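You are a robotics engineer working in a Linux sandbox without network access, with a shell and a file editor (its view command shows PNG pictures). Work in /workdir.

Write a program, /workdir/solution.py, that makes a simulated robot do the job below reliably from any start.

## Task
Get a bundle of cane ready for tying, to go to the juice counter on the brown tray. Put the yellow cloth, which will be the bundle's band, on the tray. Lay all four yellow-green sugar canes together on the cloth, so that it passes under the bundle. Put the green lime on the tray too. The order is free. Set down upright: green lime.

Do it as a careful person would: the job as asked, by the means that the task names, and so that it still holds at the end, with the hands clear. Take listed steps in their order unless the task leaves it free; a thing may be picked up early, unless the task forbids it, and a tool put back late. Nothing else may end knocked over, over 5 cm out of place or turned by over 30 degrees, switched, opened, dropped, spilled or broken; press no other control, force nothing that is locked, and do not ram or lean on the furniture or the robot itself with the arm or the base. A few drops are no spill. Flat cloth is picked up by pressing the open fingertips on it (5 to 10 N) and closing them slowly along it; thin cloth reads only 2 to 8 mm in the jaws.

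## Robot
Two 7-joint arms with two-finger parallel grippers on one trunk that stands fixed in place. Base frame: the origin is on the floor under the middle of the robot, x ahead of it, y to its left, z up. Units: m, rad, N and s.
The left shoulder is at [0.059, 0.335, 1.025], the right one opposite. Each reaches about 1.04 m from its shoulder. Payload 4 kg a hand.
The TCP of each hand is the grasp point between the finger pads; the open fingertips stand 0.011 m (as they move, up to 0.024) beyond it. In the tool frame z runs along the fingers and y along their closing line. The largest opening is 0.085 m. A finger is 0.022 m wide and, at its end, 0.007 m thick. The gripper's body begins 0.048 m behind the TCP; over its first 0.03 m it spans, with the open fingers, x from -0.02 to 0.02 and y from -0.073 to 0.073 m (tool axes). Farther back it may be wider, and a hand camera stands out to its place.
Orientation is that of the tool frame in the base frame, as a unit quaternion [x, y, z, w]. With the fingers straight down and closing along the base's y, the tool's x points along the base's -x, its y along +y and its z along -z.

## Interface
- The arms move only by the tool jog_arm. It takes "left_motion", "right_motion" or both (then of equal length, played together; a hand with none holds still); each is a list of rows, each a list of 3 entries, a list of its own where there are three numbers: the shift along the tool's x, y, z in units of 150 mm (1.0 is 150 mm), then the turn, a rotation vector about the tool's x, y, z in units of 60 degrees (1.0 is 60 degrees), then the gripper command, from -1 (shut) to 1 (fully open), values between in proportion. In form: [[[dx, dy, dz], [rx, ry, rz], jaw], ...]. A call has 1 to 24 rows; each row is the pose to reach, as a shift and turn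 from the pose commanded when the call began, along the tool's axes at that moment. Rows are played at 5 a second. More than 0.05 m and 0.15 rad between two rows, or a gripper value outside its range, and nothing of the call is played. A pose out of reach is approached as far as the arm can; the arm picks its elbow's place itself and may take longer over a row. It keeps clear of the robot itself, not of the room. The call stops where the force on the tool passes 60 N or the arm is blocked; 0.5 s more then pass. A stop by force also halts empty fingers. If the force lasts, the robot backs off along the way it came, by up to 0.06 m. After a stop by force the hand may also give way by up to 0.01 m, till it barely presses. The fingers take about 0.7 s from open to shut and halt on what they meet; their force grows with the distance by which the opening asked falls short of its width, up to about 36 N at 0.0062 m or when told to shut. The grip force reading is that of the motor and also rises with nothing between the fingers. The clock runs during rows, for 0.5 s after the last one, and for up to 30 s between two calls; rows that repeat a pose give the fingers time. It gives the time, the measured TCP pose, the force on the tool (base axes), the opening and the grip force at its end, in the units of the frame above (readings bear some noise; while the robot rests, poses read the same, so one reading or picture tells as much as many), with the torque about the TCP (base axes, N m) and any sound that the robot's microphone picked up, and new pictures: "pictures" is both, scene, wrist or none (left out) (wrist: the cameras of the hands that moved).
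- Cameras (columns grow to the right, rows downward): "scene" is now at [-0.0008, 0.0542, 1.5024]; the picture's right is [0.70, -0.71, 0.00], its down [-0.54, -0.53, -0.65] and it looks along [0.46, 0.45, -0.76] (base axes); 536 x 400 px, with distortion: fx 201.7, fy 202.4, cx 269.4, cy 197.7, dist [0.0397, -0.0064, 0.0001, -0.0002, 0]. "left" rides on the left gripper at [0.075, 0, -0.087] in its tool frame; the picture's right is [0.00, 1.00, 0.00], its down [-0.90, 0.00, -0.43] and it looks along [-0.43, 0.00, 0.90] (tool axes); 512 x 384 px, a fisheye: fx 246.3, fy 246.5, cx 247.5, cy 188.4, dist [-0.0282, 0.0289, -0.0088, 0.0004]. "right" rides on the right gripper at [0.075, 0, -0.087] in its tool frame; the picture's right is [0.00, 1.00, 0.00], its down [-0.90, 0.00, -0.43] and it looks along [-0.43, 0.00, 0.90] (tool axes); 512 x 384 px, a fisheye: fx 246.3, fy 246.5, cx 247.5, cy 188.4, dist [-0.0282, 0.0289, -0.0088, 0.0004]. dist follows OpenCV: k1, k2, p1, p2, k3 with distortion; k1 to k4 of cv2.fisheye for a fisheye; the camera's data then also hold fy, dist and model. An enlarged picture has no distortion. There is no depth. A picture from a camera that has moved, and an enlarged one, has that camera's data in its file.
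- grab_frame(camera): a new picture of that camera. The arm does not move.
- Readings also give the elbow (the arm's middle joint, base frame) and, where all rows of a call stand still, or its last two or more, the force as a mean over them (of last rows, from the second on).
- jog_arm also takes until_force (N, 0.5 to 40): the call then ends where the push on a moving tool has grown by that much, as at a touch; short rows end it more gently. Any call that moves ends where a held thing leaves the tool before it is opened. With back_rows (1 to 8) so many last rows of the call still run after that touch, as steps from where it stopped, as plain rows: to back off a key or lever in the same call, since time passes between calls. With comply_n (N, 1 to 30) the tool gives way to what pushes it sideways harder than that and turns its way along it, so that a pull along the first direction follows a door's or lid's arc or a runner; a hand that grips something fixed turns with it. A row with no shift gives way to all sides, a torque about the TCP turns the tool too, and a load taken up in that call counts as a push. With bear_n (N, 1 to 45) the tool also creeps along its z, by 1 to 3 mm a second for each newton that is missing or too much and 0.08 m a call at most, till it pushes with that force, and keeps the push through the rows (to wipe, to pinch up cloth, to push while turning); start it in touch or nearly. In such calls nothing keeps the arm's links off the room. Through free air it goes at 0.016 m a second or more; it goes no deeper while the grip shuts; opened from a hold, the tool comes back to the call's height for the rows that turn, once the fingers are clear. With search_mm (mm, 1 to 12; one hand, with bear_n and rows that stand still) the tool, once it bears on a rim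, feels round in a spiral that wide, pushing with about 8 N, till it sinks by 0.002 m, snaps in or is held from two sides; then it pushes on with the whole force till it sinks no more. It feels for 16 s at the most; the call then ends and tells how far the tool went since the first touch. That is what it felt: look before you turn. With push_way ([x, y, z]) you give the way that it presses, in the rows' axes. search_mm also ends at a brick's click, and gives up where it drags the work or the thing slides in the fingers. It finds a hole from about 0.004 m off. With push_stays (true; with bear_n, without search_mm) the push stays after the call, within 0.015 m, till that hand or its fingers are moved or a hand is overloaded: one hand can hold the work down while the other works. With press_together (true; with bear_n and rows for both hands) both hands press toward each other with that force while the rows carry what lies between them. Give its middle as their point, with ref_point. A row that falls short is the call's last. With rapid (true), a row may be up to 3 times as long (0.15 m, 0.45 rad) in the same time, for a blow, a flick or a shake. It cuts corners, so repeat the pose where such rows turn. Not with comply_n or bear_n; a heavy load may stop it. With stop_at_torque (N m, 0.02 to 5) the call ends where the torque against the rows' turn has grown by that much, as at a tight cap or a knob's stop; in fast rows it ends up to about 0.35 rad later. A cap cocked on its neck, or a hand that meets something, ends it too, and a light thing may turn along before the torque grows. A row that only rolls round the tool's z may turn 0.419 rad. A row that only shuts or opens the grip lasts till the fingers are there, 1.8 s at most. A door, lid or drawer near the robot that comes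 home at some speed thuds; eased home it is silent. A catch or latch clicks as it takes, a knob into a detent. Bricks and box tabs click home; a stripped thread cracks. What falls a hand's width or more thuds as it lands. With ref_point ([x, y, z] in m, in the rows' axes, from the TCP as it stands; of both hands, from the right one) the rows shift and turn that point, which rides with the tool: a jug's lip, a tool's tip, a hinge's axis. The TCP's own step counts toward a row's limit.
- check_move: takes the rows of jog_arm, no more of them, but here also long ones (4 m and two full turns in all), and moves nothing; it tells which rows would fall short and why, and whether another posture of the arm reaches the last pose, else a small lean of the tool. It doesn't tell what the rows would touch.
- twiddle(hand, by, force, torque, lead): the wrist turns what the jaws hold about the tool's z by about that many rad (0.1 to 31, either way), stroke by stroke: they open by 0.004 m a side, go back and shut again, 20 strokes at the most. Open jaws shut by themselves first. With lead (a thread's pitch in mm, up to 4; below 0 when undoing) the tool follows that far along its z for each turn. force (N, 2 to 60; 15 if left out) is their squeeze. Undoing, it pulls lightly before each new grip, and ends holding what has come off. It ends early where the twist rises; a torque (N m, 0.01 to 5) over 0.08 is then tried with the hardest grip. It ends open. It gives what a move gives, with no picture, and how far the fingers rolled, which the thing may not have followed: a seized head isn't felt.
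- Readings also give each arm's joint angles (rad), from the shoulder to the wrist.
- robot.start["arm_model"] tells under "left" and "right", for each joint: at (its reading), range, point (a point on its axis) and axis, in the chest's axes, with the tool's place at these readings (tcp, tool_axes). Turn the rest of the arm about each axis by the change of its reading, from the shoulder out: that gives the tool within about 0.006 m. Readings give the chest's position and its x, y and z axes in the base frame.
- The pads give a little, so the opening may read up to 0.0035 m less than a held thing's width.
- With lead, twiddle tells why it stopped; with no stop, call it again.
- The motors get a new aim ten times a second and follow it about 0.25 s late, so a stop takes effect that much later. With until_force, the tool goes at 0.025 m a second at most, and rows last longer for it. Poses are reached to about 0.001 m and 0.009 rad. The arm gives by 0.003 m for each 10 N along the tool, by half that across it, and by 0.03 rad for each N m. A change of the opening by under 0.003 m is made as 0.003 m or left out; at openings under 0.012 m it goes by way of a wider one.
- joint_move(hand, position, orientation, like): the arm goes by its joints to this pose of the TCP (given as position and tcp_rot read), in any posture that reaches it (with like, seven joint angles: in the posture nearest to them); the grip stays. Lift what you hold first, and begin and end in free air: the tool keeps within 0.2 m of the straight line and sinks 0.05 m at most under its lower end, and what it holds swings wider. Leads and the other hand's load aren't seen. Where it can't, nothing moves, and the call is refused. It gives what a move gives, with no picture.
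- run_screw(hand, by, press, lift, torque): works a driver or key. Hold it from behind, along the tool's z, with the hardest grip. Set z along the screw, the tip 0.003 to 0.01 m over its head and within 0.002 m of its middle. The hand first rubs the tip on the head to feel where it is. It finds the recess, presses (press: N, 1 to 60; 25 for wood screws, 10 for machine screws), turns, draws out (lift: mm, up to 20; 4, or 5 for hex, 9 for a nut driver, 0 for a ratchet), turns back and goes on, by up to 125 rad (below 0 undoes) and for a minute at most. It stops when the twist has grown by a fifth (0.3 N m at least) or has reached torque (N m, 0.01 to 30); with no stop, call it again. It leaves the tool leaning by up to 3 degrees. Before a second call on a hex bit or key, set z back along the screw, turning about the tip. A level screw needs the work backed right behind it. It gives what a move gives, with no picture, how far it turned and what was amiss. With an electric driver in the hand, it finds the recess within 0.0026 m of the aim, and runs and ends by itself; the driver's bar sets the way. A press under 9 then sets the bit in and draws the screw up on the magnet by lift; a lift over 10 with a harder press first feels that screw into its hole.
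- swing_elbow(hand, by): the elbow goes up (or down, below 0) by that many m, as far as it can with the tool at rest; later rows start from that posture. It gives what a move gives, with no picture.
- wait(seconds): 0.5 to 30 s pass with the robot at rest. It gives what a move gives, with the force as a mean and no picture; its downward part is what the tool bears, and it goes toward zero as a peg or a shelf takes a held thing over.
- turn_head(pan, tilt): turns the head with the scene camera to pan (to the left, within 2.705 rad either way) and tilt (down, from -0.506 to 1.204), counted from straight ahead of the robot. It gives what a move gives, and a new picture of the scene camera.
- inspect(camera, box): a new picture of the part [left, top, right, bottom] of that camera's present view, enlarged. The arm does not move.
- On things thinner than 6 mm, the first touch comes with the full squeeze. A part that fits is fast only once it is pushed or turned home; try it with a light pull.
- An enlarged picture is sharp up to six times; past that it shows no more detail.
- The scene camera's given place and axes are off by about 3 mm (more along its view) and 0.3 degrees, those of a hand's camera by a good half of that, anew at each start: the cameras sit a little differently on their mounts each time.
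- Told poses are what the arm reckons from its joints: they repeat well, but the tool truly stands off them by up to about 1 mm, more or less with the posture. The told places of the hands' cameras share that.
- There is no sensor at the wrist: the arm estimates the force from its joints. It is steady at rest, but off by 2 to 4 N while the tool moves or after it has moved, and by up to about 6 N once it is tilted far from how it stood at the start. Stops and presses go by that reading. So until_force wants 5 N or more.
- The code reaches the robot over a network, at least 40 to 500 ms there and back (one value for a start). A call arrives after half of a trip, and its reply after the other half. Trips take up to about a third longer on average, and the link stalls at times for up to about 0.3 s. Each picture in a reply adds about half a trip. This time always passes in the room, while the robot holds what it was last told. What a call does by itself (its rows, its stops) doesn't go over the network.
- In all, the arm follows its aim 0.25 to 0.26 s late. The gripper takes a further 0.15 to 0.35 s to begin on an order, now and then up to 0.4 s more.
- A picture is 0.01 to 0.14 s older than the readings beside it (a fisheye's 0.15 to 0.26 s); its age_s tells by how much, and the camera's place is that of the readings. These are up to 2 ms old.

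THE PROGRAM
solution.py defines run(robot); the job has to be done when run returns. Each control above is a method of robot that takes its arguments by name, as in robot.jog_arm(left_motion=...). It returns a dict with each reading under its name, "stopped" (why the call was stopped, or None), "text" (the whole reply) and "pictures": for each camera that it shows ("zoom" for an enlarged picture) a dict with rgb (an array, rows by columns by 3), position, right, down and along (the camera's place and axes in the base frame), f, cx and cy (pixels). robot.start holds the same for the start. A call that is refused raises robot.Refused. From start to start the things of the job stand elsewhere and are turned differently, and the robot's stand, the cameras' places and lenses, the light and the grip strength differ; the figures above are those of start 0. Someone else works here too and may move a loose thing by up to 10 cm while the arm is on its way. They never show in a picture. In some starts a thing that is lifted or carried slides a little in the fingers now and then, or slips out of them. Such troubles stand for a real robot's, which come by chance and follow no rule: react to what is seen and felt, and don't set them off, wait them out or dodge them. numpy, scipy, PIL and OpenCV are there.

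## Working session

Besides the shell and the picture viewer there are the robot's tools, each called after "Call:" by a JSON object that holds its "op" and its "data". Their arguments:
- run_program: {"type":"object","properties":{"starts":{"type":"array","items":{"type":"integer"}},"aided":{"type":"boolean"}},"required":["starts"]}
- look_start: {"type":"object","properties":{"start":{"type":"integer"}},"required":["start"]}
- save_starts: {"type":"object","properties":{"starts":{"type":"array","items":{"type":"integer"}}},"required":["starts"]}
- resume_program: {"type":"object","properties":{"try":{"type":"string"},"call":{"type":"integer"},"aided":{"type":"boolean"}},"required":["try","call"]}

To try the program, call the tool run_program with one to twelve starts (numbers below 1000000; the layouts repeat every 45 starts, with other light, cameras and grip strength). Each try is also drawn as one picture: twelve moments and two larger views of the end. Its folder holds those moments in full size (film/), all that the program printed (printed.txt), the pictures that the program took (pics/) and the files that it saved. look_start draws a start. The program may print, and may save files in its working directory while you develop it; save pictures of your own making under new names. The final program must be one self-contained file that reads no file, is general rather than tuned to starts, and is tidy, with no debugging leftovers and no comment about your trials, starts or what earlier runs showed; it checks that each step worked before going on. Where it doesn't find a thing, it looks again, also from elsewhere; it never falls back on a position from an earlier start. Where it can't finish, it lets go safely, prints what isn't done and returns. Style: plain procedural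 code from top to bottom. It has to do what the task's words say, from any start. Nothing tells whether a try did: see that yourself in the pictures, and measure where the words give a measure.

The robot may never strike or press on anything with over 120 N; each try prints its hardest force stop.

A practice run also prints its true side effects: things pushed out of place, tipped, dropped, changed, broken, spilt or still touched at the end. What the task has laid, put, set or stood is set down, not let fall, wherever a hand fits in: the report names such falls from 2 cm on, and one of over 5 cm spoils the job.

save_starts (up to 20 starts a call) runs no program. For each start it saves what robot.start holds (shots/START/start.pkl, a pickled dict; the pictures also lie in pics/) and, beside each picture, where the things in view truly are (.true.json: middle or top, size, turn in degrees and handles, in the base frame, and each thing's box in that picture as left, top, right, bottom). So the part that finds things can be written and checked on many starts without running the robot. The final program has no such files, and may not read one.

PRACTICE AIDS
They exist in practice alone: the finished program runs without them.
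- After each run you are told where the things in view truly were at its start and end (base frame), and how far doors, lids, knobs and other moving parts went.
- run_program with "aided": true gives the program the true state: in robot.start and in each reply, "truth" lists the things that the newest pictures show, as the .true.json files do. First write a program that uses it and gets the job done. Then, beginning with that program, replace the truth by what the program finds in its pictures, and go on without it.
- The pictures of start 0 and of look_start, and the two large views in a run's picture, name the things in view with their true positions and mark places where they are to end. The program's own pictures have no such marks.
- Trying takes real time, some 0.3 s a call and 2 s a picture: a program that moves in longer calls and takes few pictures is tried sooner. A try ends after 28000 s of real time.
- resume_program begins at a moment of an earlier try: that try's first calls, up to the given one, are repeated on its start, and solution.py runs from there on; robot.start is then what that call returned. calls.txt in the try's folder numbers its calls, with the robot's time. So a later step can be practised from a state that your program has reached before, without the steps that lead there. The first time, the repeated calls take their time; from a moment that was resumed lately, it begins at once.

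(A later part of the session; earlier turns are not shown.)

View /workdir/runs/019_start71/film.png

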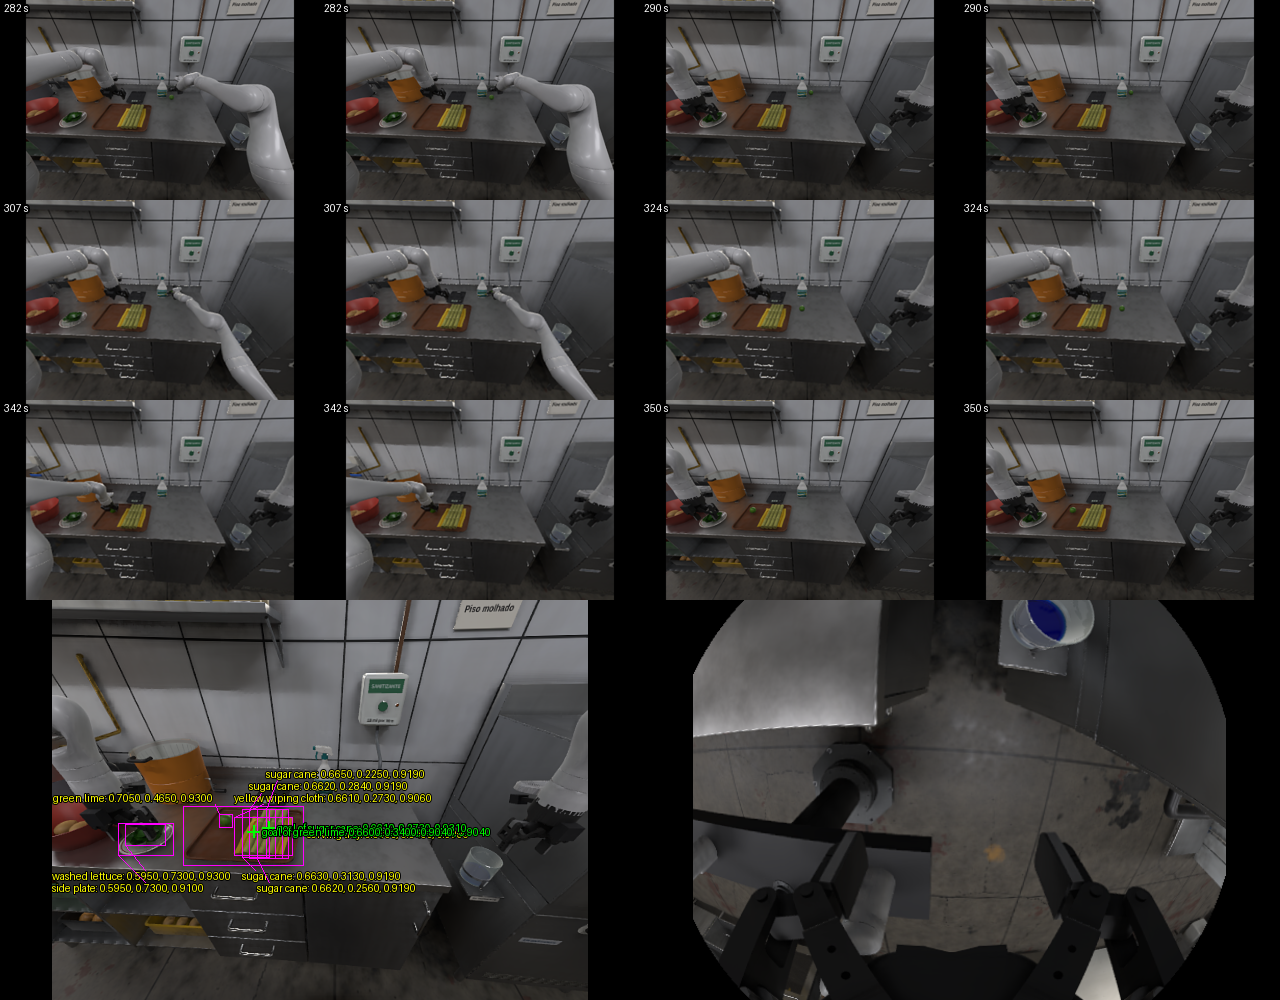

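Call:
{"op": "run_program", "data": {"starts": [58,61,62,63,64,66,67,68,69,70,72,74], "aided": true}}

```text
start 58: the program ran to its end; ended at 453 s after 179 calls; force stops 0; side effects: none; picture: runs/020_start58/film.png
truly, at the start (base frame, m): yellow wiping cloth middle [0.647, 0.048, 0.901], its own corners [[0.536, 0.162, 0.901], [0.531, -0.056, 0.902], [0.751, -0.062, 0.901], [0.756, 0.156, 0.902]], 100% lying open; tray1 top [0.647, 0.387, 0.904], turned 1.0 degrees; sugar cane middle [0.75, -0.11, 0.914], turned -90.0 degrees; sugar cane middle [0.75, -0.175, 0.914], turned -90.0 degrees; sugar cane middle [0.75, -0.24, 0.914], turned -90.0 degrees; sugar cane middle [0.75, -0.3, 0.914], turned -90.0 degrees; green lime middle [0.883, 0.161, 0.926], turned -97.0 degrees; serving tray middle [0.647, 0.387, 0.909], turned 1.0 degrees
truly, at the end (base frame, m): yellow wiping cloth middle [0.649, 0.333, 0.905], its own corners [[0.531, 0.426, 0.905], [0.54, 0.234, 0.906], [0.76, 0.247, 0.905], [0.748, 0.437, 0.907]], 91% lying open; tray1 top [0.647, 0.387, 0.904], turned 1.0 degrees; sugar cane middle [0.648, 0.381, 0.919], turned -89.0 degrees; sugar cane middle [0.648, 0.352, 0.919], turned -89.0 degrees; sugar cane middle [0.648, 0.323, 0.919], turned -89.0 degrees; sugar cane middle [0.636, 0.293, 0.919], turned -89.0 degrees; green lime middle [0.693, 0.512, 0.93], turned -69.0 degrees; washed lettuce middle [0.595, 0.78, 0.93], turned -109.0 degrees; side plate middle [0.595, 0.78, 0.91], turned 27.0 degrees; serving tray middle [0.647, 0.387, 0.909], turned 1.0 degrees
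truly, parts that move: kitchen scale tare button slides from 0 (shut) to 2 (open) mm: -0 at the start, -0 to -0 on the way, -0 at the end; vegetable bench top drawer slides from 0 (shut) to 432 (open) mm: 0 at the start, 0 to 0 on the way, 0 at the end; salad spinner crank turns from 0 (shut) to 360 (open) degrees: 0 at the start, 0 to 0 on the way, 0 at the end; spray bottle trigger turns from 0 (shut) to 20 (open) degrees: -0 at the start, -0 to -0 on the way, -0 at the end; sanitiser dispenser button slides from 0 (shut) to 4 (open) mm: -0 at the start, -0 to -0 on the way, -0 at the end; salad spinner basket turns from 0 (shut) to 360 (open) degrees: 0 at the start, 0 to 0 on the way, 0 at the end
done

start 61: the program ran to its end; ended at 451 s after 172 calls; force stops 0; side effects: none; picture: runs/020_start61/film.png
truly, at the start (base frame, m): yellow wiping cloth middle [0.647, -0.002, 0.901], its own corners [[0.536, 0.112, 0.901], [0.531, -0.106, 0.902], [0.751, -0.112, 0.901], [0.756, 0.106, 0.902]], 100% lying open; tray1 top [0.648, 0.35, 0.904], turned 0.0 degrees; sugar cane middle [0.75, -0.16, 0.914], turned -90.0 degrees; sugar cane middle [0.75, -0.225, 0.914], turned -90.0 degrees; sugar cane middle [0.75, -0.29, 0.914], turned -90.0 degrees; sugar cane middle [0.75, -0.35, 0.914], turned -90.0 degrees; green lime middle [0.936, -0.091, 0.926], turned -176.0 degrees; serving tray middle [0.648, 0.35, 0.909], turned 0.0 degrees
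truly, at the end (base frame, m): yellow wiping cloth middle [0.66, 0.327, 0.905], its own corners [[0.563, 0.449, 0.905], [0.533, 0.258, 0.906], [0.744, 0.203, 0.905], [0.773, 0.411, 0.905]], 95% lying open; tray1 top [0.648, 0.35, 0.904], turned 0.0 degrees; sugar cane middle [0.665, 0.38, 0.919], turned -102.0 degrees; sugar cane middle [0.665, 0.346, 0.919], turned -101.0 degrees; sugar cane middle [0.773, 0.282, 0.93], turned -105.0 degrees; sugar cane middle [0.661, 0.286, 0.919], turned -107.0 degrees; green lime middle [0.69, 0.476, 0.93], turned -115.0 degrees; washed lettuce middle [0.595, 0.73, 0.93], turned -109.0 degrees; side plate middle [0.595, 0.73, 0.91], turned 27.0 degrees; serving tray middle [0.648, 0.35, 0.909], turned 0.0 degrees
truly, parts that move: kitchen scale tare button slides from 0 (shut) to 2 (open) mm: -0 at the start, -0 to 0.5 on the way, -0 at the end; vegetable bench top drawer slides from 0 (shut) to 432 (open) mm: 0 at the start, 0 to 0 on the way, 0 at the end; salad spinner crank turns from 0 (shut) to 360 (open) degrees: 0 at the start, 0 to 0 on the way, 0 at the end; vegetable bench middle drawer slides from 0 (shut) to 432 (open) mm: 0 at the start, 0 to 0 on the way, 0 at the end; spray bottle trigger turns from 0 (shut) to 20 (open) degrees: -0 at the start, -0 to -0 on the way, -0 at the end; sanitiser dispenser button slides from 0 (shut) to 4 (open) mm: -0 at the start, -0 to -0 on the way, -0 at the end; salad spinner basket turns from 0 (shut) to 360 (open) degrees: 0 at the start, 0 to 0 on the way, 0 at the end; salad spinner lid turns from 0 (shut) to 85 (open) degrees: -0 at the start, -0 to -0 on the way, -0 at the end
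something is under the fingertips; looking again
something is under the fingertips; looking again
something is under the fingertips; looking again
something is under the fingertips; looking again
there is no room on the cloth; looking again
there is no room on the cloth; looking again
there is no room on the cloth; looking again
there is no room on the cloth; looking again
there is no room on the cloth; looking again
there is no room on the cloth; looking again
there is no room on the cloth; looking again
there is no room on the cloth; looking again
there is no room on the cloth; looking again
there is no room on the cloth; looking again
there is no room on the cloth; looking again
there is no room on the cloth; looking again
not done: the canes together on the cloth

start 62: the program ran to its end; ended at 317 s after 121 calls; force stops 0; side effects: none; picture: runs/020_start62/film.png
truly, at the start (base frame, m): yellow wiping cloth middle [0.647, -0.052, 0.901], its own corners [[0.536, 0.062, 0.901], [0.531, -0.156, 0.902], [0.751, -0.162, 0.901], [0.756, 0.056, 0.902]], 100% lying open; tray1 top [0.66, 0.29, 0.904], turned 180.0 degrees; sugar cane middle [0.75, -0.21, 0.914], turned -90.0 degrees; sugar cane middle [0.75, -0.275, 0.914], turned -90.0 degrees; sugar cane middle [0.75, -0.34, 0.914], turned -90.0 degrees; sugar cane middle [0.75, -0.4, 0.914], turned -90.0 degrees; green lime middle [0.872, 0.027, 0.926], turned -131.0 degrees; serving tray middle [0.66, 0.29, 0.909], turned 180.0 degrees
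truly, at the end (base frame, m): yellow wiping cloth middle [0.662, 0.228, 0.905], its own corners [[0.547, 0.321, 0.905], [0.551, 0.137, 0.906], [0.77, 0.138, 0.905], [0.765, 0.322, 0.906]], 88% lying open; tray1 top [0.66, 0.29, 0.904], turned 180.0 degrees; sugar cane middle [0.663, 0.272, 0.919], turned -89.0 degrees; sugar cane middle [0.663, 0.243, 0.92], turned -89.0 degrees; sugar cane middle [0.664, 0.214, 0.919], turned -89.0 degrees; sugar cane middle [0.663, 0.186, 0.919], turned -89.0 degrees; green lime middle [0.704, 0.417, 0.93], turned -103.0 degrees; washed lettuce middle [0.595, 0.68, 0.93], turned -109.0 degrees; side plate middle [0.595, 0.68, 0.91], turned 27.0 degrees; serving tray middle [0.66, 0.29, 0.909], turned 180.0 degrees
truly, parts that move: kitchen scale tare button slides from 0 (shut) to 2 (open) mm: -0 at the start, -0 to -0 on the way, -0 at the end; vegetable bench top drawer slides from 0 (shut) to 432 (open) mm: 0 at the start, 0 to 0 on the way, 0 at the end; salad spinner crank turns from 0 (shut) to 360 (open) degrees: 0 at the start, 0 to 0 on the way, 0 at the end; spray bottle trigger turns from 0 (shut) to 20 (open) degrees: -0 at the start, -0 to -0 on the way, -0 at the end; sanitiser dispenser button slides from 0 (shut) to 4 (open) mm: -0 at the start, -0 to -0 on the way, -0 at the end; salad spinner basket turns from 0 (shut) to 360 (open) degrees: 0 at the start, 0 to 0 on the way, 0 at the end; salad spinner lid turns from 0 (shut) to 85 (open) degrees: -0 at the start, -0 to -0 on the way, -0 at the end
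done

start 63: the program ran to its end; ended at 290 s after 106 calls; force stops 0; side effects: none; picture: runs/020_start63/film.png
truly, at the start (base frame, m): yellow wiping cloth middle [0.647, 0.048, 0.901], its own corners [[0.536, 0.162, 0.901], [0.531, -0.056, 0.902], [0.751, -0.062, 0.901], [0.756, 0.156, 0.902]], 100% lying open; tray1 top [0.66, 0.39, 0.904], turned 180.0 degrees; sugar cane middle [0.75, -0.11, 0.914], turned -90.0 degrees; sugar cane middle [0.75, -0.175, 0.914], turned -90.0 degrees; sugar cane middle [0.75, -0.24, 0.914], turned -90.0 degrees; sugar cane middle [0.75, -0.3, 0.914], turned -90.0 degrees; green lime middle [0.84, 0.131, 0.926], turned 134.0 degrees; serving tray middle [0.66, 0.39, 0.909], turned 180.0 degrees
truly, at the end (base frame, m): yellow wiping cloth middle [0.679, 0.318, 0.905], its own corners [[0.583, 0.433, 0.905], [0.55, 0.249, 0.906], [0.766, 0.206, 0.905], [0.799, 0.396, 0.907]], 91% lying open; tray1 top [0.66, 0.39, 0.904], turned 180.0 degrees; sugar cane middle [0.663, 0.366, 0.919], turned -90.0 degrees; sugar cane middle [0.666, 0.337, 0.919], turned -90.0 degrees; sugar cane middle [0.666, 0.308, 0.919], turned -90.0 degrees; sugar cane middle [0.667, 0.279, 0.919], turned -90.0 degrees; green lime middle [0.703, 0.514, 0.93], turned 165.0 degrees; washed lettuce middle [0.595, 0.78, 0.93], turned -109.0 degrees; side plate middle [0.595, 0.78, 0.91], turned 27.0 degrees; serving tray middle [0.66, 0.39, 0.909], turned 180.0 degrees
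truly, parts that move: kitchen scale tare button slides from 0 (shut) to 2 (open) mm: -0 at the start, -0 to -0 on the way, -0 at the end; vegetable bench top drawer slides from 0 (shut) to 432 (open) mm: 0 at the start, 0 to 0 on the way, 0 at the end; spray bottle trigger turns from 0 (shut) to 20 (open) degrees: -0 at the start, -0 to -0 on the way, -0 at the end; salad spinner crank turns from 0 (shut) to 360 (open) degrees: 0 at the start, 0 to 0 on the way, 0 at the end; sanitiser dispenser button slides from 0 (shut) to 4 (open) mm: -0 at the start, -0 to -0 on the way, -0 at the end; salad spinner basket turns from 0 (shut) to 360 (open) degrees: 0 at the start, 0 to 0 on the way, 0 at the end; salad spinner lid turns from 0 (shut) to 85 (open) degrees: -0 at the start, -0 to -0 on the way, -0 at the end
done

start 64: the program ran to its end; ended at 297 s after 112 calls; force stops 0; side effects: none; picture: runs/020_start64/film.png
truly, at the start (base frame, m): yellow wiping cloth middle [0.697, 0.048, 0.901], its own corners [[0.586, 0.162, 0.901], [0.581, -0.056, 0.902], [0.801, -0.062, 0.901], [0.806, 0.156, 0.902]], 100% lying open; tray1 top [0.71, 0.39, 0.904], turned 180.0 degrees; sugar cane middle [0.8, -0.11, 0.914], turned -90.0 degrees; sugar cane middle [0.8, -0.175, 0.914], turned -90.0 degrees; sugar cane middle [0.8, -0.24, 0.914], turned -90.0 degrees; sugar cane middle [0.8, -0.3, 0.914], turned -90.0 degrees; green lime middle [0.932, 0.082, 0.926], turned 164.0 degrees; serving tray middle [0.71, 0.39, 0.909], turned 180.0 degrees
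truly, at the end (base frame, m): yellow wiping cloth middle [0.712, 0.324, 0.905], its own corners [[0.595, 0.419, 0.905], [0.601, 0.231, 0.906], [0.821, 0.232, 0.905], [0.814, 0.422, 0.906]], 90% lying open; tray1 top [0.71, 0.39, 0.904], turned 180.0 degrees; sugar cane middle [0.709, 0.367, 0.919], turned -90.0 degrees; sugar cane middle [0.711, 0.338, 0.919], turned -90.0 degrees; sugar cane middle [0.711, 0.309, 0.919], turned -90.0 degrees; sugar cane middle [0.711, 0.28, 0.919], turned -90.0 degrees; green lime middle [0.749, 0.514, 0.93], turned -171.0 degrees; washed lettuce middle [0.645, 0.78, 0.93], turned -109.0 degrees; side plate middle [0.645, 0.78, 0.91], turned 27.0 degrees; serving tray middle [0.71, 0.39, 0.909], turned 180.0 degrees
truly, parts that move: kitchen scale tare button slides from 0 (shut) to 2 (open) mm: -0 at the start, -0 to -0 on the way, -0 at the end; vegetable bench top drawer slides from 0 (shut) to 432 (open) mm: 0 at the start, 0 to 0 on the way, 0 at the end; salad spinner crank turns from 0 (shut) to 360 (open) degrees: 0 at the start, 0 to 0 on the way, 0 at the end; spray bottle trigger turns from 0 (shut) to 20 (open) degrees: -0 at the start, -0 to -0 on the way, -0 at the end; sanitiser dispenser button slides from 0 (shut) to 4 (open) mm: -0 at the start, -0 to -0 on the way, -0 at the end; salad spinner basket turns from 0 (shut) to 360 (open) degrees: 0 at the start, 0 to 0 on the way, 0 at the end; salad spinner lid turns from 0 (shut) to 85 (open) degrees: -0 at the start, -0 to -0 on the way, -0 at the end
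done

start 66: the program ran to its end; ended at 318 s after 119 calls; force stops 0; side effects: none; picture: runs/020_start66/film.png
truly, at the start (base frame, m): yellow wiping cloth middle [0.647, -0.002, 0.901], its own corners [[0.536, 0.113, 0.901], [0.531, -0.105, 0.902], [0.751, -0.112, 0.901], [0.756, 0.106, 0.902]], 100% lying open; tray1 top [0.66, 0.34, 0.904], turned -180.0 degrees; sugar cane middle [0.75, -0.16, 0.914], turned -90.0 degrees; sugar cane middle [0.75, -0.225, 0.914], turned -90.0 degrees; sugar cane middle [0.75, -0.29, 0.914], turned -90.0 degrees; sugar cane middle [0.75, -0.35, 0.914], turned -90.0 degrees; green lime middle [0.846, -0.057, 0.926], turned 109.0 degrees; serving tray middle [0.66, 0.34, 0.909], turned -180.0 degrees
truly, at the end (base frame, m): yellow wiping cloth middle [0.662, 0.274, 0.906], its own corners [[0.545, 0.367, 0.905], [0.554, 0.18, 0.906], [0.774, 0.186, 0.905], [0.762, 0.372, 0.906]], 89% lying open; tray1 top [0.66, 0.34, 0.904], turned 180.0 degrees; sugar cane middle [0.661, 0.315, 0.919], turned -90.0 degrees; sugar cane middle [0.662, 0.286, 0.919], turned -90.0 degrees; sugar cane middle [0.663, 0.257, 0.919], turned -91.0 degrees; sugar cane middle [0.663, 0.227, 0.919], turned -91.0 degrees; green lime middle [0.701, 0.465, 0.93], turned 147.0 degrees; washed lettuce middle [0.595, 0.73, 0.93], turned -109.0 degrees; side plate middle [0.595, 0.73, 0.91], turned 27.0 degrees; serving tray middle [0.66, 0.34, 0.909], turned 180.0 degrees
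truly, parts that move: kitchen scale tare button slides from 0 (shut) to 2 (open) mm: -0 at the start, -0 to -0 on the way, -0 at the end; vegetable bench top drawer slides from 0 (shut) to 432 (open) mm: 0 at the start, 0 to 0 on the way, 0 at the end; salad spinner crank turns from 0 (shut) to 360 (open) degrees: 0 at the start, 0 to 0 on the way, 0 at the end; spray bottle trigger turns from 0 (shut) to 20 (open) degrees: -0 at the start, -0 to -0 on the way, -0 at the end; sanitiser dispenser button slides from 0 (shut) to 4 (open) mm: -0 at the start, -0 to -0 on the way, -0 at the end; salad spinner basket turns from 0 (shut) to 360 (open) degrees: 0 at the start, 0 to 0 on the way, 0 at the end; salad spinner lid turns from 0 (shut) to 85 (open) degrees: -0 at the start, -0 to -0 on the way, -0 at the end
done

start 67: the program ran to its end; ended at 457 s after 185 calls; force stops 0; side effects: none; picture: runs/020_start67/film.png
truly, at the start (base frame, m): yellow wiping cloth middle [0.647, -0.002, 0.901], its own corners [[0.536, 0.112, 0.901], [0.531, -0.106, 0.902], [0.751, -0.112, 0.901], [0.756, 0.106, 0.902]], 100% lying open; tray1 top [0.643, 0.363, 0.904], turned 3.0 degrees; sugar cane middle [0.75, -0.16, 0.914], turned -90.0 degrees; sugar cane middle [0.75, -0.225, 0.914], turned -90.0 degrees; sugar cane middle [0.75, -0.29, 0.914], turned -90.0 degrees; sugar cane middle [0.75, -0.35, 0.914], turned -90.0 degrees; green lime middle [0.988, -0.168, 0.926], turned 106.0 degrees
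truly, at the end (base frame, m): yellow wiping cloth middle [0.648, 0.31, 0.905], its own corners [[0.528, 0.407, 0.905], [0.543, 0.204, 0.906], [0.762, 0.223, 0.905], [0.746, 0.417, 0.906]], 96% lying open; tray1 top [0.643, 0.363, 0.904], turned 3.0 degrees; sugar cane middle [0.645, 0.362, 0.919], turned -88.0 degrees; sugar cane middle [0.645, 0.333, 0.919], turned -88.0 degrees; sugar cane middle [0.643, 0.304, 0.919], turned -88.0 degrees; sugar cane middle [0.636, 0.273, 0.919], turned -87.0 degrees; green lime middle [0.683, 0.492, 0.93], turned -171.0 degrees; washed lettuce middle [0.595, 0.73, 0.93], turned -109.0 degrees; side plate middle [0.595, 0.73, 0.91], turned 27.0 degrees; serving tray middle [0.643, 0.363, 0.909], turned 3.0 degrees
truly, parts that move: kitchen scale tare button slides from 0 (shut) to 2 (open) mm: -0 at the start, -0 to -0 on the way, -0 at the end; vegetable bench top drawer slides from 0 (shut) to 432 (open) mm: 0 at the start, 0 to 0 on the way, 0 at the end; salad spinner crank turns from 0 (shut) to 360 (open) degrees: 0 at the start, 0 to 0 on the way, 0 at the end; vegetable bench middle drawer slides from 0 (shut) to 432 (open) mm: 0 at the start, 0 to 0 on the way, 0 at the end; sanitiser dispenser button slides from 0 (shut) to 4 (open) mm: -0 at the start, -0 to -0 on the way, -0 at the end; salad spinner basket turns from 0 (shut) to 360 (open) degrees: 0 at the start, 0 to 0 on the way, 0 at the end; salad spinner lid turns from 0 (shut) to 85 (open) degrees: -0 at the start, -0 to -0 on the way, -0 at the end; spray bottle trigger turns from 0 (shut) to 20 (open) degrees: -0 at the start, -0 to -0 on the way, -0 at the end
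the right arm keeps its posture: it found no way there; nothing moved
the right arm keeps its posture: it found no way there; nothing moved
done

start 68: the program ran to its end; ended at 287 s after 113 calls; force stops 0; side effects: none; picture: runs/020_start68/film.png
truly, at the start (base frame, m): yellow wiping cloth middle [0.647, -0.002, 0.901], its own corners [[0.536, 0.113, 0.901], [0.531, -0.105, 0.902], [0.751, -0.112, 0.901], [0.756, 0.106, 0.902]], 100% lying open; tray1 top [0.66, 0.34, 0.904], turned -180.0 degrees; sugar cane middle [0.75, -0.16, 0.914], turned -90.0 degrees; sugar cane middle [0.75, -0.225, 0.914], turned -90.0 degrees; sugar cane middle [0.75, -0.29, 0.914], turned -90.0 degrees; sugar cane middle [0.75, -0.35, 0.914], turned -90.0 degrees; green lime middle [0.834, -0.044, 0.926], turned -79.0 degrees
truly, at the end (base frame, m): yellow wiping cloth middle [0.685, 0.275, 0.905], its own corners [[0.58, 0.379, 0.905], [0.562, 0.198, 0.906], [0.78, 0.168, 0.905], [0.798, 0.366, 0.906]], 91% lying open; tray1 top [0.66, 0.34, 0.904], turned -180.0 degrees; sugar cane middle [0.663, 0.321, 0.919], turned -90.0 degrees; sugar cane middle [0.663, 0.292, 0.919], turned -90.0 degrees; sugar cane middle [0.664, 0.263, 0.919], turned -90.0 degrees; sugar cane middle [0.663, 0.235, 0.919], turned -90.0 degrees; green lime middle [0.705, 0.466, 0.93], turned -41.0 degrees; washed lettuce middle [0.595, 0.73, 0.93], turned -109.0 degrees; side plate middle [0.595, 0.73, 0.91], turned 27.0 degrees; serving tray middle [0.66, 0.34, 0.909], turned -180.0 degrees
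truly, parts that move: kitchen scale tare button slides from 0 (shut) to 2 (open) mm: -0 at the start, -0 to -0 on the way, -0 at the end; vegetable bench top drawer slides from 0 (shut) to 432 (open) mm: 0 at the start, 0 to 0 on the way, 0 at the end; salad spinner crank turns from 0 (shut) to 360 (open) degrees: 0 at the start, 0 to 0 on the way, 0 at the end; spray bottle trigger turns from 0 (shut) to 20 (open) degrees: -0 at the start, -0 to -0 on the way, -0 at the end; sanitiser dispenser button slides from 0 (shut) to 4 (open) mm: -0 at the start, -0 to -0 on the way, -0 at the end; salad spinner basket turns from 0 (shut) to 360 (open) degrees: 0 at the start, 0 to 0 on the way, 0 at the end; salad spinner lid turns from 0 (shut) to 85 (open) degrees: -0 at the start, -0 to -0 on the way, -0 at the end
done

start 69: the program ran to its end; ended at 302 s after 108 calls; force stops 0; side effects: none; picture: runs/020_start69/film.png
truly, at the start (base frame, m): yellow wiping cloth middle [0.647, 0.048, 0.901], its own corners [[0.536, 0.162, 0.901], [0.531, -0.056, 0.902], [0.751, -0.062, 0.901], [0.756, 0.156, 0.902]], 100% lying open; tray1 top [0.66, 0.39, 0.904], turned 180.0 degrees; sugar cane middle [0.75, -0.11, 0.914], turned -90.0 degrees; sugar cane middle [0.75, -0.175, 0.914], turned -90.0 degrees; sugar cane middle [0.75, -0.24, 0.914], turned -90.0 degrees; sugar cane middle [0.75, -0.3, 0.914], turned -90.0 degrees; green lime middle [0.85, 0.068, 0.926], turned -97.0 degrees
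truly, at the end (base frame, m): yellow wiping cloth middle [0.66, 0.326, 0.905], its own corners [[0.542, 0.42, 0.905], [0.549, 0.235, 0.906], [0.769, 0.234, 0.905], [0.761, 0.424, 0.907]], 90% lying open; tray1 top [0.66, 0.39, 0.904], turned 180.0 degrees; sugar cane middle [0.661, 0.37, 0.919], turned -91.0 degrees; sugar cane middle [0.662, 0.341, 0.919], turned -91.0 degrees; sugar cane middle [0.662, 0.312, 0.919], turned -91.0 degrees; sugar cane middle [0.663, 0.284, 0.919], turned -91.0 degrees; green lime middle [0.701, 0.515, 0.93], turned -61.0 degrees; washed lettuce middle [0.595, 0.78, 0.93], turned -109.0 degrees; side plate middle [0.595, 0.78, 0.91], turned 27.0 degrees; serving tray middle [0.66, 0.39, 0.909], turned 180.0 degrees
truly, parts that move: kitchen scale tare button slides from 0 (shut) to 2 (open) mm: -0 at the start, -0 to -0 on the way, -0 at the end; vegetable bench top drawer slides from 0 (shut) to 432 (open) mm: 0 at the start, 0 to 0 on the way, 0 at the end; spray bottle trigger turns from 0 (shut) to 20 (open) degrees: -0 at the start, -0 to -0 on the way, -0 at the end; salad spinner crank turns from 0 (shut) to 360 (open) degrees: 0 at the start, 0 to 0 on the way, 0 at the end; sanitiser dispenser button slides from 0 (shut) to 4 (open) mm: -0 at the start, -0 to -0 on the way, -0 at the end; salad spinner basket turns from 0 (shut) to 360 (open) degrees: 0 at the start, 0 to 0 on the way, 0 at the end; salad spinner lid turns from 0 (shut) to 85 (open) degrees: -0 at the start, -0 to -0 on the way, -0 at the end
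done

start 70: the program ran to its end; ended at 316 s after 112 calls; force stops 0; side effects: none; picture: runs/020_start70/film.png
truly, at the start (base frame, m): yellow wiping cloth middle [0.697, 0.048, 0.901], its own corners [[0.586, 0.162, 0.901], [0.581, -0.056, 0.902], [0.801, -0.062, 0.901], [0.806, 0.156, 0.902]], 100% lying open; tray1 top [0.71, 0.39, 0.904], turned 180.0 degrees; sugar cane middle [0.8, -0.11, 0.914], turned -90.0 degrees; sugar cane middle [0.8, -0.175, 0.914], turned -90.0 degrees; sugar cane middle [0.8, -0.24, 0.914], turned -90.0 degrees; sugar cane middle [0.8, -0.3, 0.914], turned -90.0 degrees; green lime middle [0.962, 0.171, 0.926], turned -17.0 degrees; serving tray middle [0.71, 0.39, 0.909], turned 180.0 degrees
truly, at the end (base frame, m): yellow wiping cloth middle [0.712, 0.328, 0.905], its own corners [[0.595, 0.425, 0.905], [0.601, 0.232, 0.906], [0.821, 0.235, 0.905], [0.814, 0.427, 0.906]], 92% lying open; tray1 top [0.71, 0.39, 0.904], turned 180.0 degrees; sugar cane middle [0.709, 0.374, 0.919], turned -91.0 degrees; sugar cane middle [0.711, 0.345, 0.919], turned -91.0 degrees; sugar cane middle [0.715, 0.316, 0.919], turned -91.0 degrees; sugar cane middle [0.714, 0.287, 0.919], turned -91.0 degrees; green lime middle [0.755, 0.517, 0.93], turned 7.0 degrees; washed lettuce middle [0.645, 0.78, 0.93], turned -109.0 degrees; serving tray middle [0.71, 0.39, 0.909], turned 180.0 degrees; side plate middle [0.645, 0.78, 0.91], turned 27.0 degrees
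truly, parts that move: kitchen scale tare button slides from 0 (shut) to 2 (open) mm: -0 at the start, -0 to -0 on the way, -0 at the end; vegetable bench top drawer slides from 0 (shut) to 432 (open) mm: 0 at the start, 0 to 0 on the way, 0 at the end; salad spinner crank turns from 0 (shut) to 360 (open) degrees: 0 at the start, 0 to 0 on the way, 0 at the end; spray bottle trigger turns from 0 (shut) to 20 (open) degrees: -0 at the start, -0 to -0 on the way, -0 at the end; salad spinner basket turns from 0 (shut) to 360 (open) degrees: 0 at the start, 0 to 0 on the way, 0 at the end; salad spinner lid turns from 0 (shut) to 85 (open) degrees: -0 at the start, -0 to -0 on the way, -0 at the end; sanitiser dispenser button slides from 0 (shut) to 4 (open) mm: -0 at the start, -0 to -0 on the way, -0 at the end
done

start 72: the program ran to its end; ended at 317 s after 119 calls; force stops 0; side effects: none; picture: runs/020_start72/film.png
truly, at the start (base frame, m): yellow wiping cloth middle [0.647, -0.002, 0.901], its own corners [[0.536, 0.112, 0.901], [0.531, -0.106, 0.902], [0.751, -0.112, 0.901], [0.756, 0.106, 0.902]], 100% lying open; tray1 top [0.665, 0.326, 0.904], turned -177.0 degrees; sugar cane middle [0.75, -0.16, 0.914], turned -90.0 degrees; sugar cane middle [0.75, -0.225, 0.914], turned -90.0 degrees; sugar cane middle [0.75, -0.29, 0.914], turned -90.0 degrees; sugar cane middle [0.75, -0.35, 0.914], turned -90.0 degrees; green lime middle [0.857, -0.042, 0.926], turned -134.0 degrees
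truly, at the end (base frame, m): yellow wiping cloth middle [0.669, 0.264, 0.905], its own corners [[0.548, 0.35, 0.905], [0.563, 0.167, 0.906], [0.782, 0.179, 0.905], [0.765, 0.368, 0.906]], 89% lying open; tray1 top [0.665, 0.326, 0.904], turned -177.0 degrees; sugar cane middle [0.666, 0.306, 0.92], turned -87.0 degrees; sugar cane middle [0.668, 0.278, 0.919], turned -87.0 degrees; sugar cane middle [0.67, 0.249, 0.92], turned -87.0 degrees; sugar cane middle [0.672, 0.22, 0.919], turned -87.0 degrees; green lime middle [0.703, 0.453, 0.93], turned -100.0 degrees; washed lettuce middle [0.595, 0.73, 0.93], turned -109.0 degrees; side plate middle [0.595, 0.73, 0.91], turned 27.0 degrees; serving tray middle [0.665, 0.326, 0.909], turned -177.0 degrees
truly, parts that move: kitchen scale tare button slides from 0 (shut) to 2 (open) mm: -0 at the start, -0 to -0 on the way, -0 at the end; vegetable bench top drawer slides from 0 (shut) to 432 (open) mm: 0 at the start, 0 to 0 on the way, 0 at the end; salad spinner crank turns from 0 (shut) to 360 (open) degrees: 0 at the start, 0 to 0 on the way, 0 at the end; spray bottle trigger turns from 0 (shut) to 20 (open) degrees: -0 at the start, -0 to -0 on the way, -0 at the end; sanitiser dispenser button slides from 0 (shut) to 4 (open) mm: -0 at the start, -0 to -0 on the way, -0 at the end; salad spinner basket turns from 0 (shut) to 360 (open) degrees: 0 at the start, 0 to 0 on the way, 0 at the end
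done

start 74: the program ran to its end; ended at 285 s after 109 calls; force stops 0; side effects: none; picture: runs/020_start74/film.png
truly, at the start (base frame, m): yellow wiping cloth middle [0.647, 0.048, 0.901], its own corners [[0.536, 0.162, 0.901], [0.531, -0.056, 0.902], [0.751, -0.062, 0.901], [0.756, 0.156, 0.902]], 100% lying open; tray1 top [0.635, 0.413, 0.904], turned 171.0 degrees; sugar cane middle [0.75, -0.11, 0.914], turned -90.0 degrees; sugar cane middle [0.75, -0.175, 0.914], turned -90.0 degrees; sugar cane middle [0.75, -0.24, 0.914], turned -90.0 degrees; sugar cane middle [0.75, -0.3, 0.914], turned -90.0 degrees; green lime middle [0.926, -0.043, 0.926], turned -111.0 degrees
truly, at the end (base frame, m): yellow wiping cloth middle [0.646, 0.341, 0.905], its own corners [[0.566, 0.464, 0.905], [0.507, 0.292, 0.906], [0.714, 0.217, 0.905], [0.777, 0.403, 0.906]], 91% lying open; tray1 top [0.635, 0.413, 0.904], turned 171.0 degrees; sugar cane middle [0.635, 0.395, 0.919], turned -99.0 degrees; sugar cane middle [0.631, 0.366, 0.919], turned -99.0 degrees; sugar cane middle [0.628, 0.338, 0.919], turned -99.0 degrees; sugar cane middle [0.623, 0.309, 0.919], turned -99.0 degrees; green lime middle [0.694, 0.533, 0.93], turned -68.0 degrees; washed lettuce middle [0.595, 0.78, 0.93], turned -109.0 degrees; side plate middle [0.595, 0.78, 0.91], turned 27.0 degrees; serving tray middle [0.635, 0.413, 0.909], turned 171.0 degrees
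truly, parts that move: kitchen scale tare button slides from 0 (shut) to 2 (open) mm: -0 at the start, -0 to -0 on the way, -0 at the end; vegetable bench top drawer slides from 0 (shut) to 432 (open) mm: 0 at the start, 0 to 0 on the way, 0 at the end; salad spinner crank turns from 0 (shut) to 360 (open) degrees: 0 at the start, 0 to 0 on the way, 0 at the end; spray bottle trigger turns from 0 (shut) to 20 (open) degrees: -0 at the start, -0 to -0 on the way, -0 at the end; sanitiser dispenser button slides from 0 (shut) to 4 (open) mm: -0 at the start, -0 to -0 on the way, -0 at the end; salad spinner basket turns from 0 (shut) to 360 (open) degrees: 0 at the start, 0 to 0 on the way, 0 at the end; salad spinner lid turns from 0 (shut) to 85 (open) degrees: -0 at the start, -0 to -0 on the way, -0 at the end
done
```

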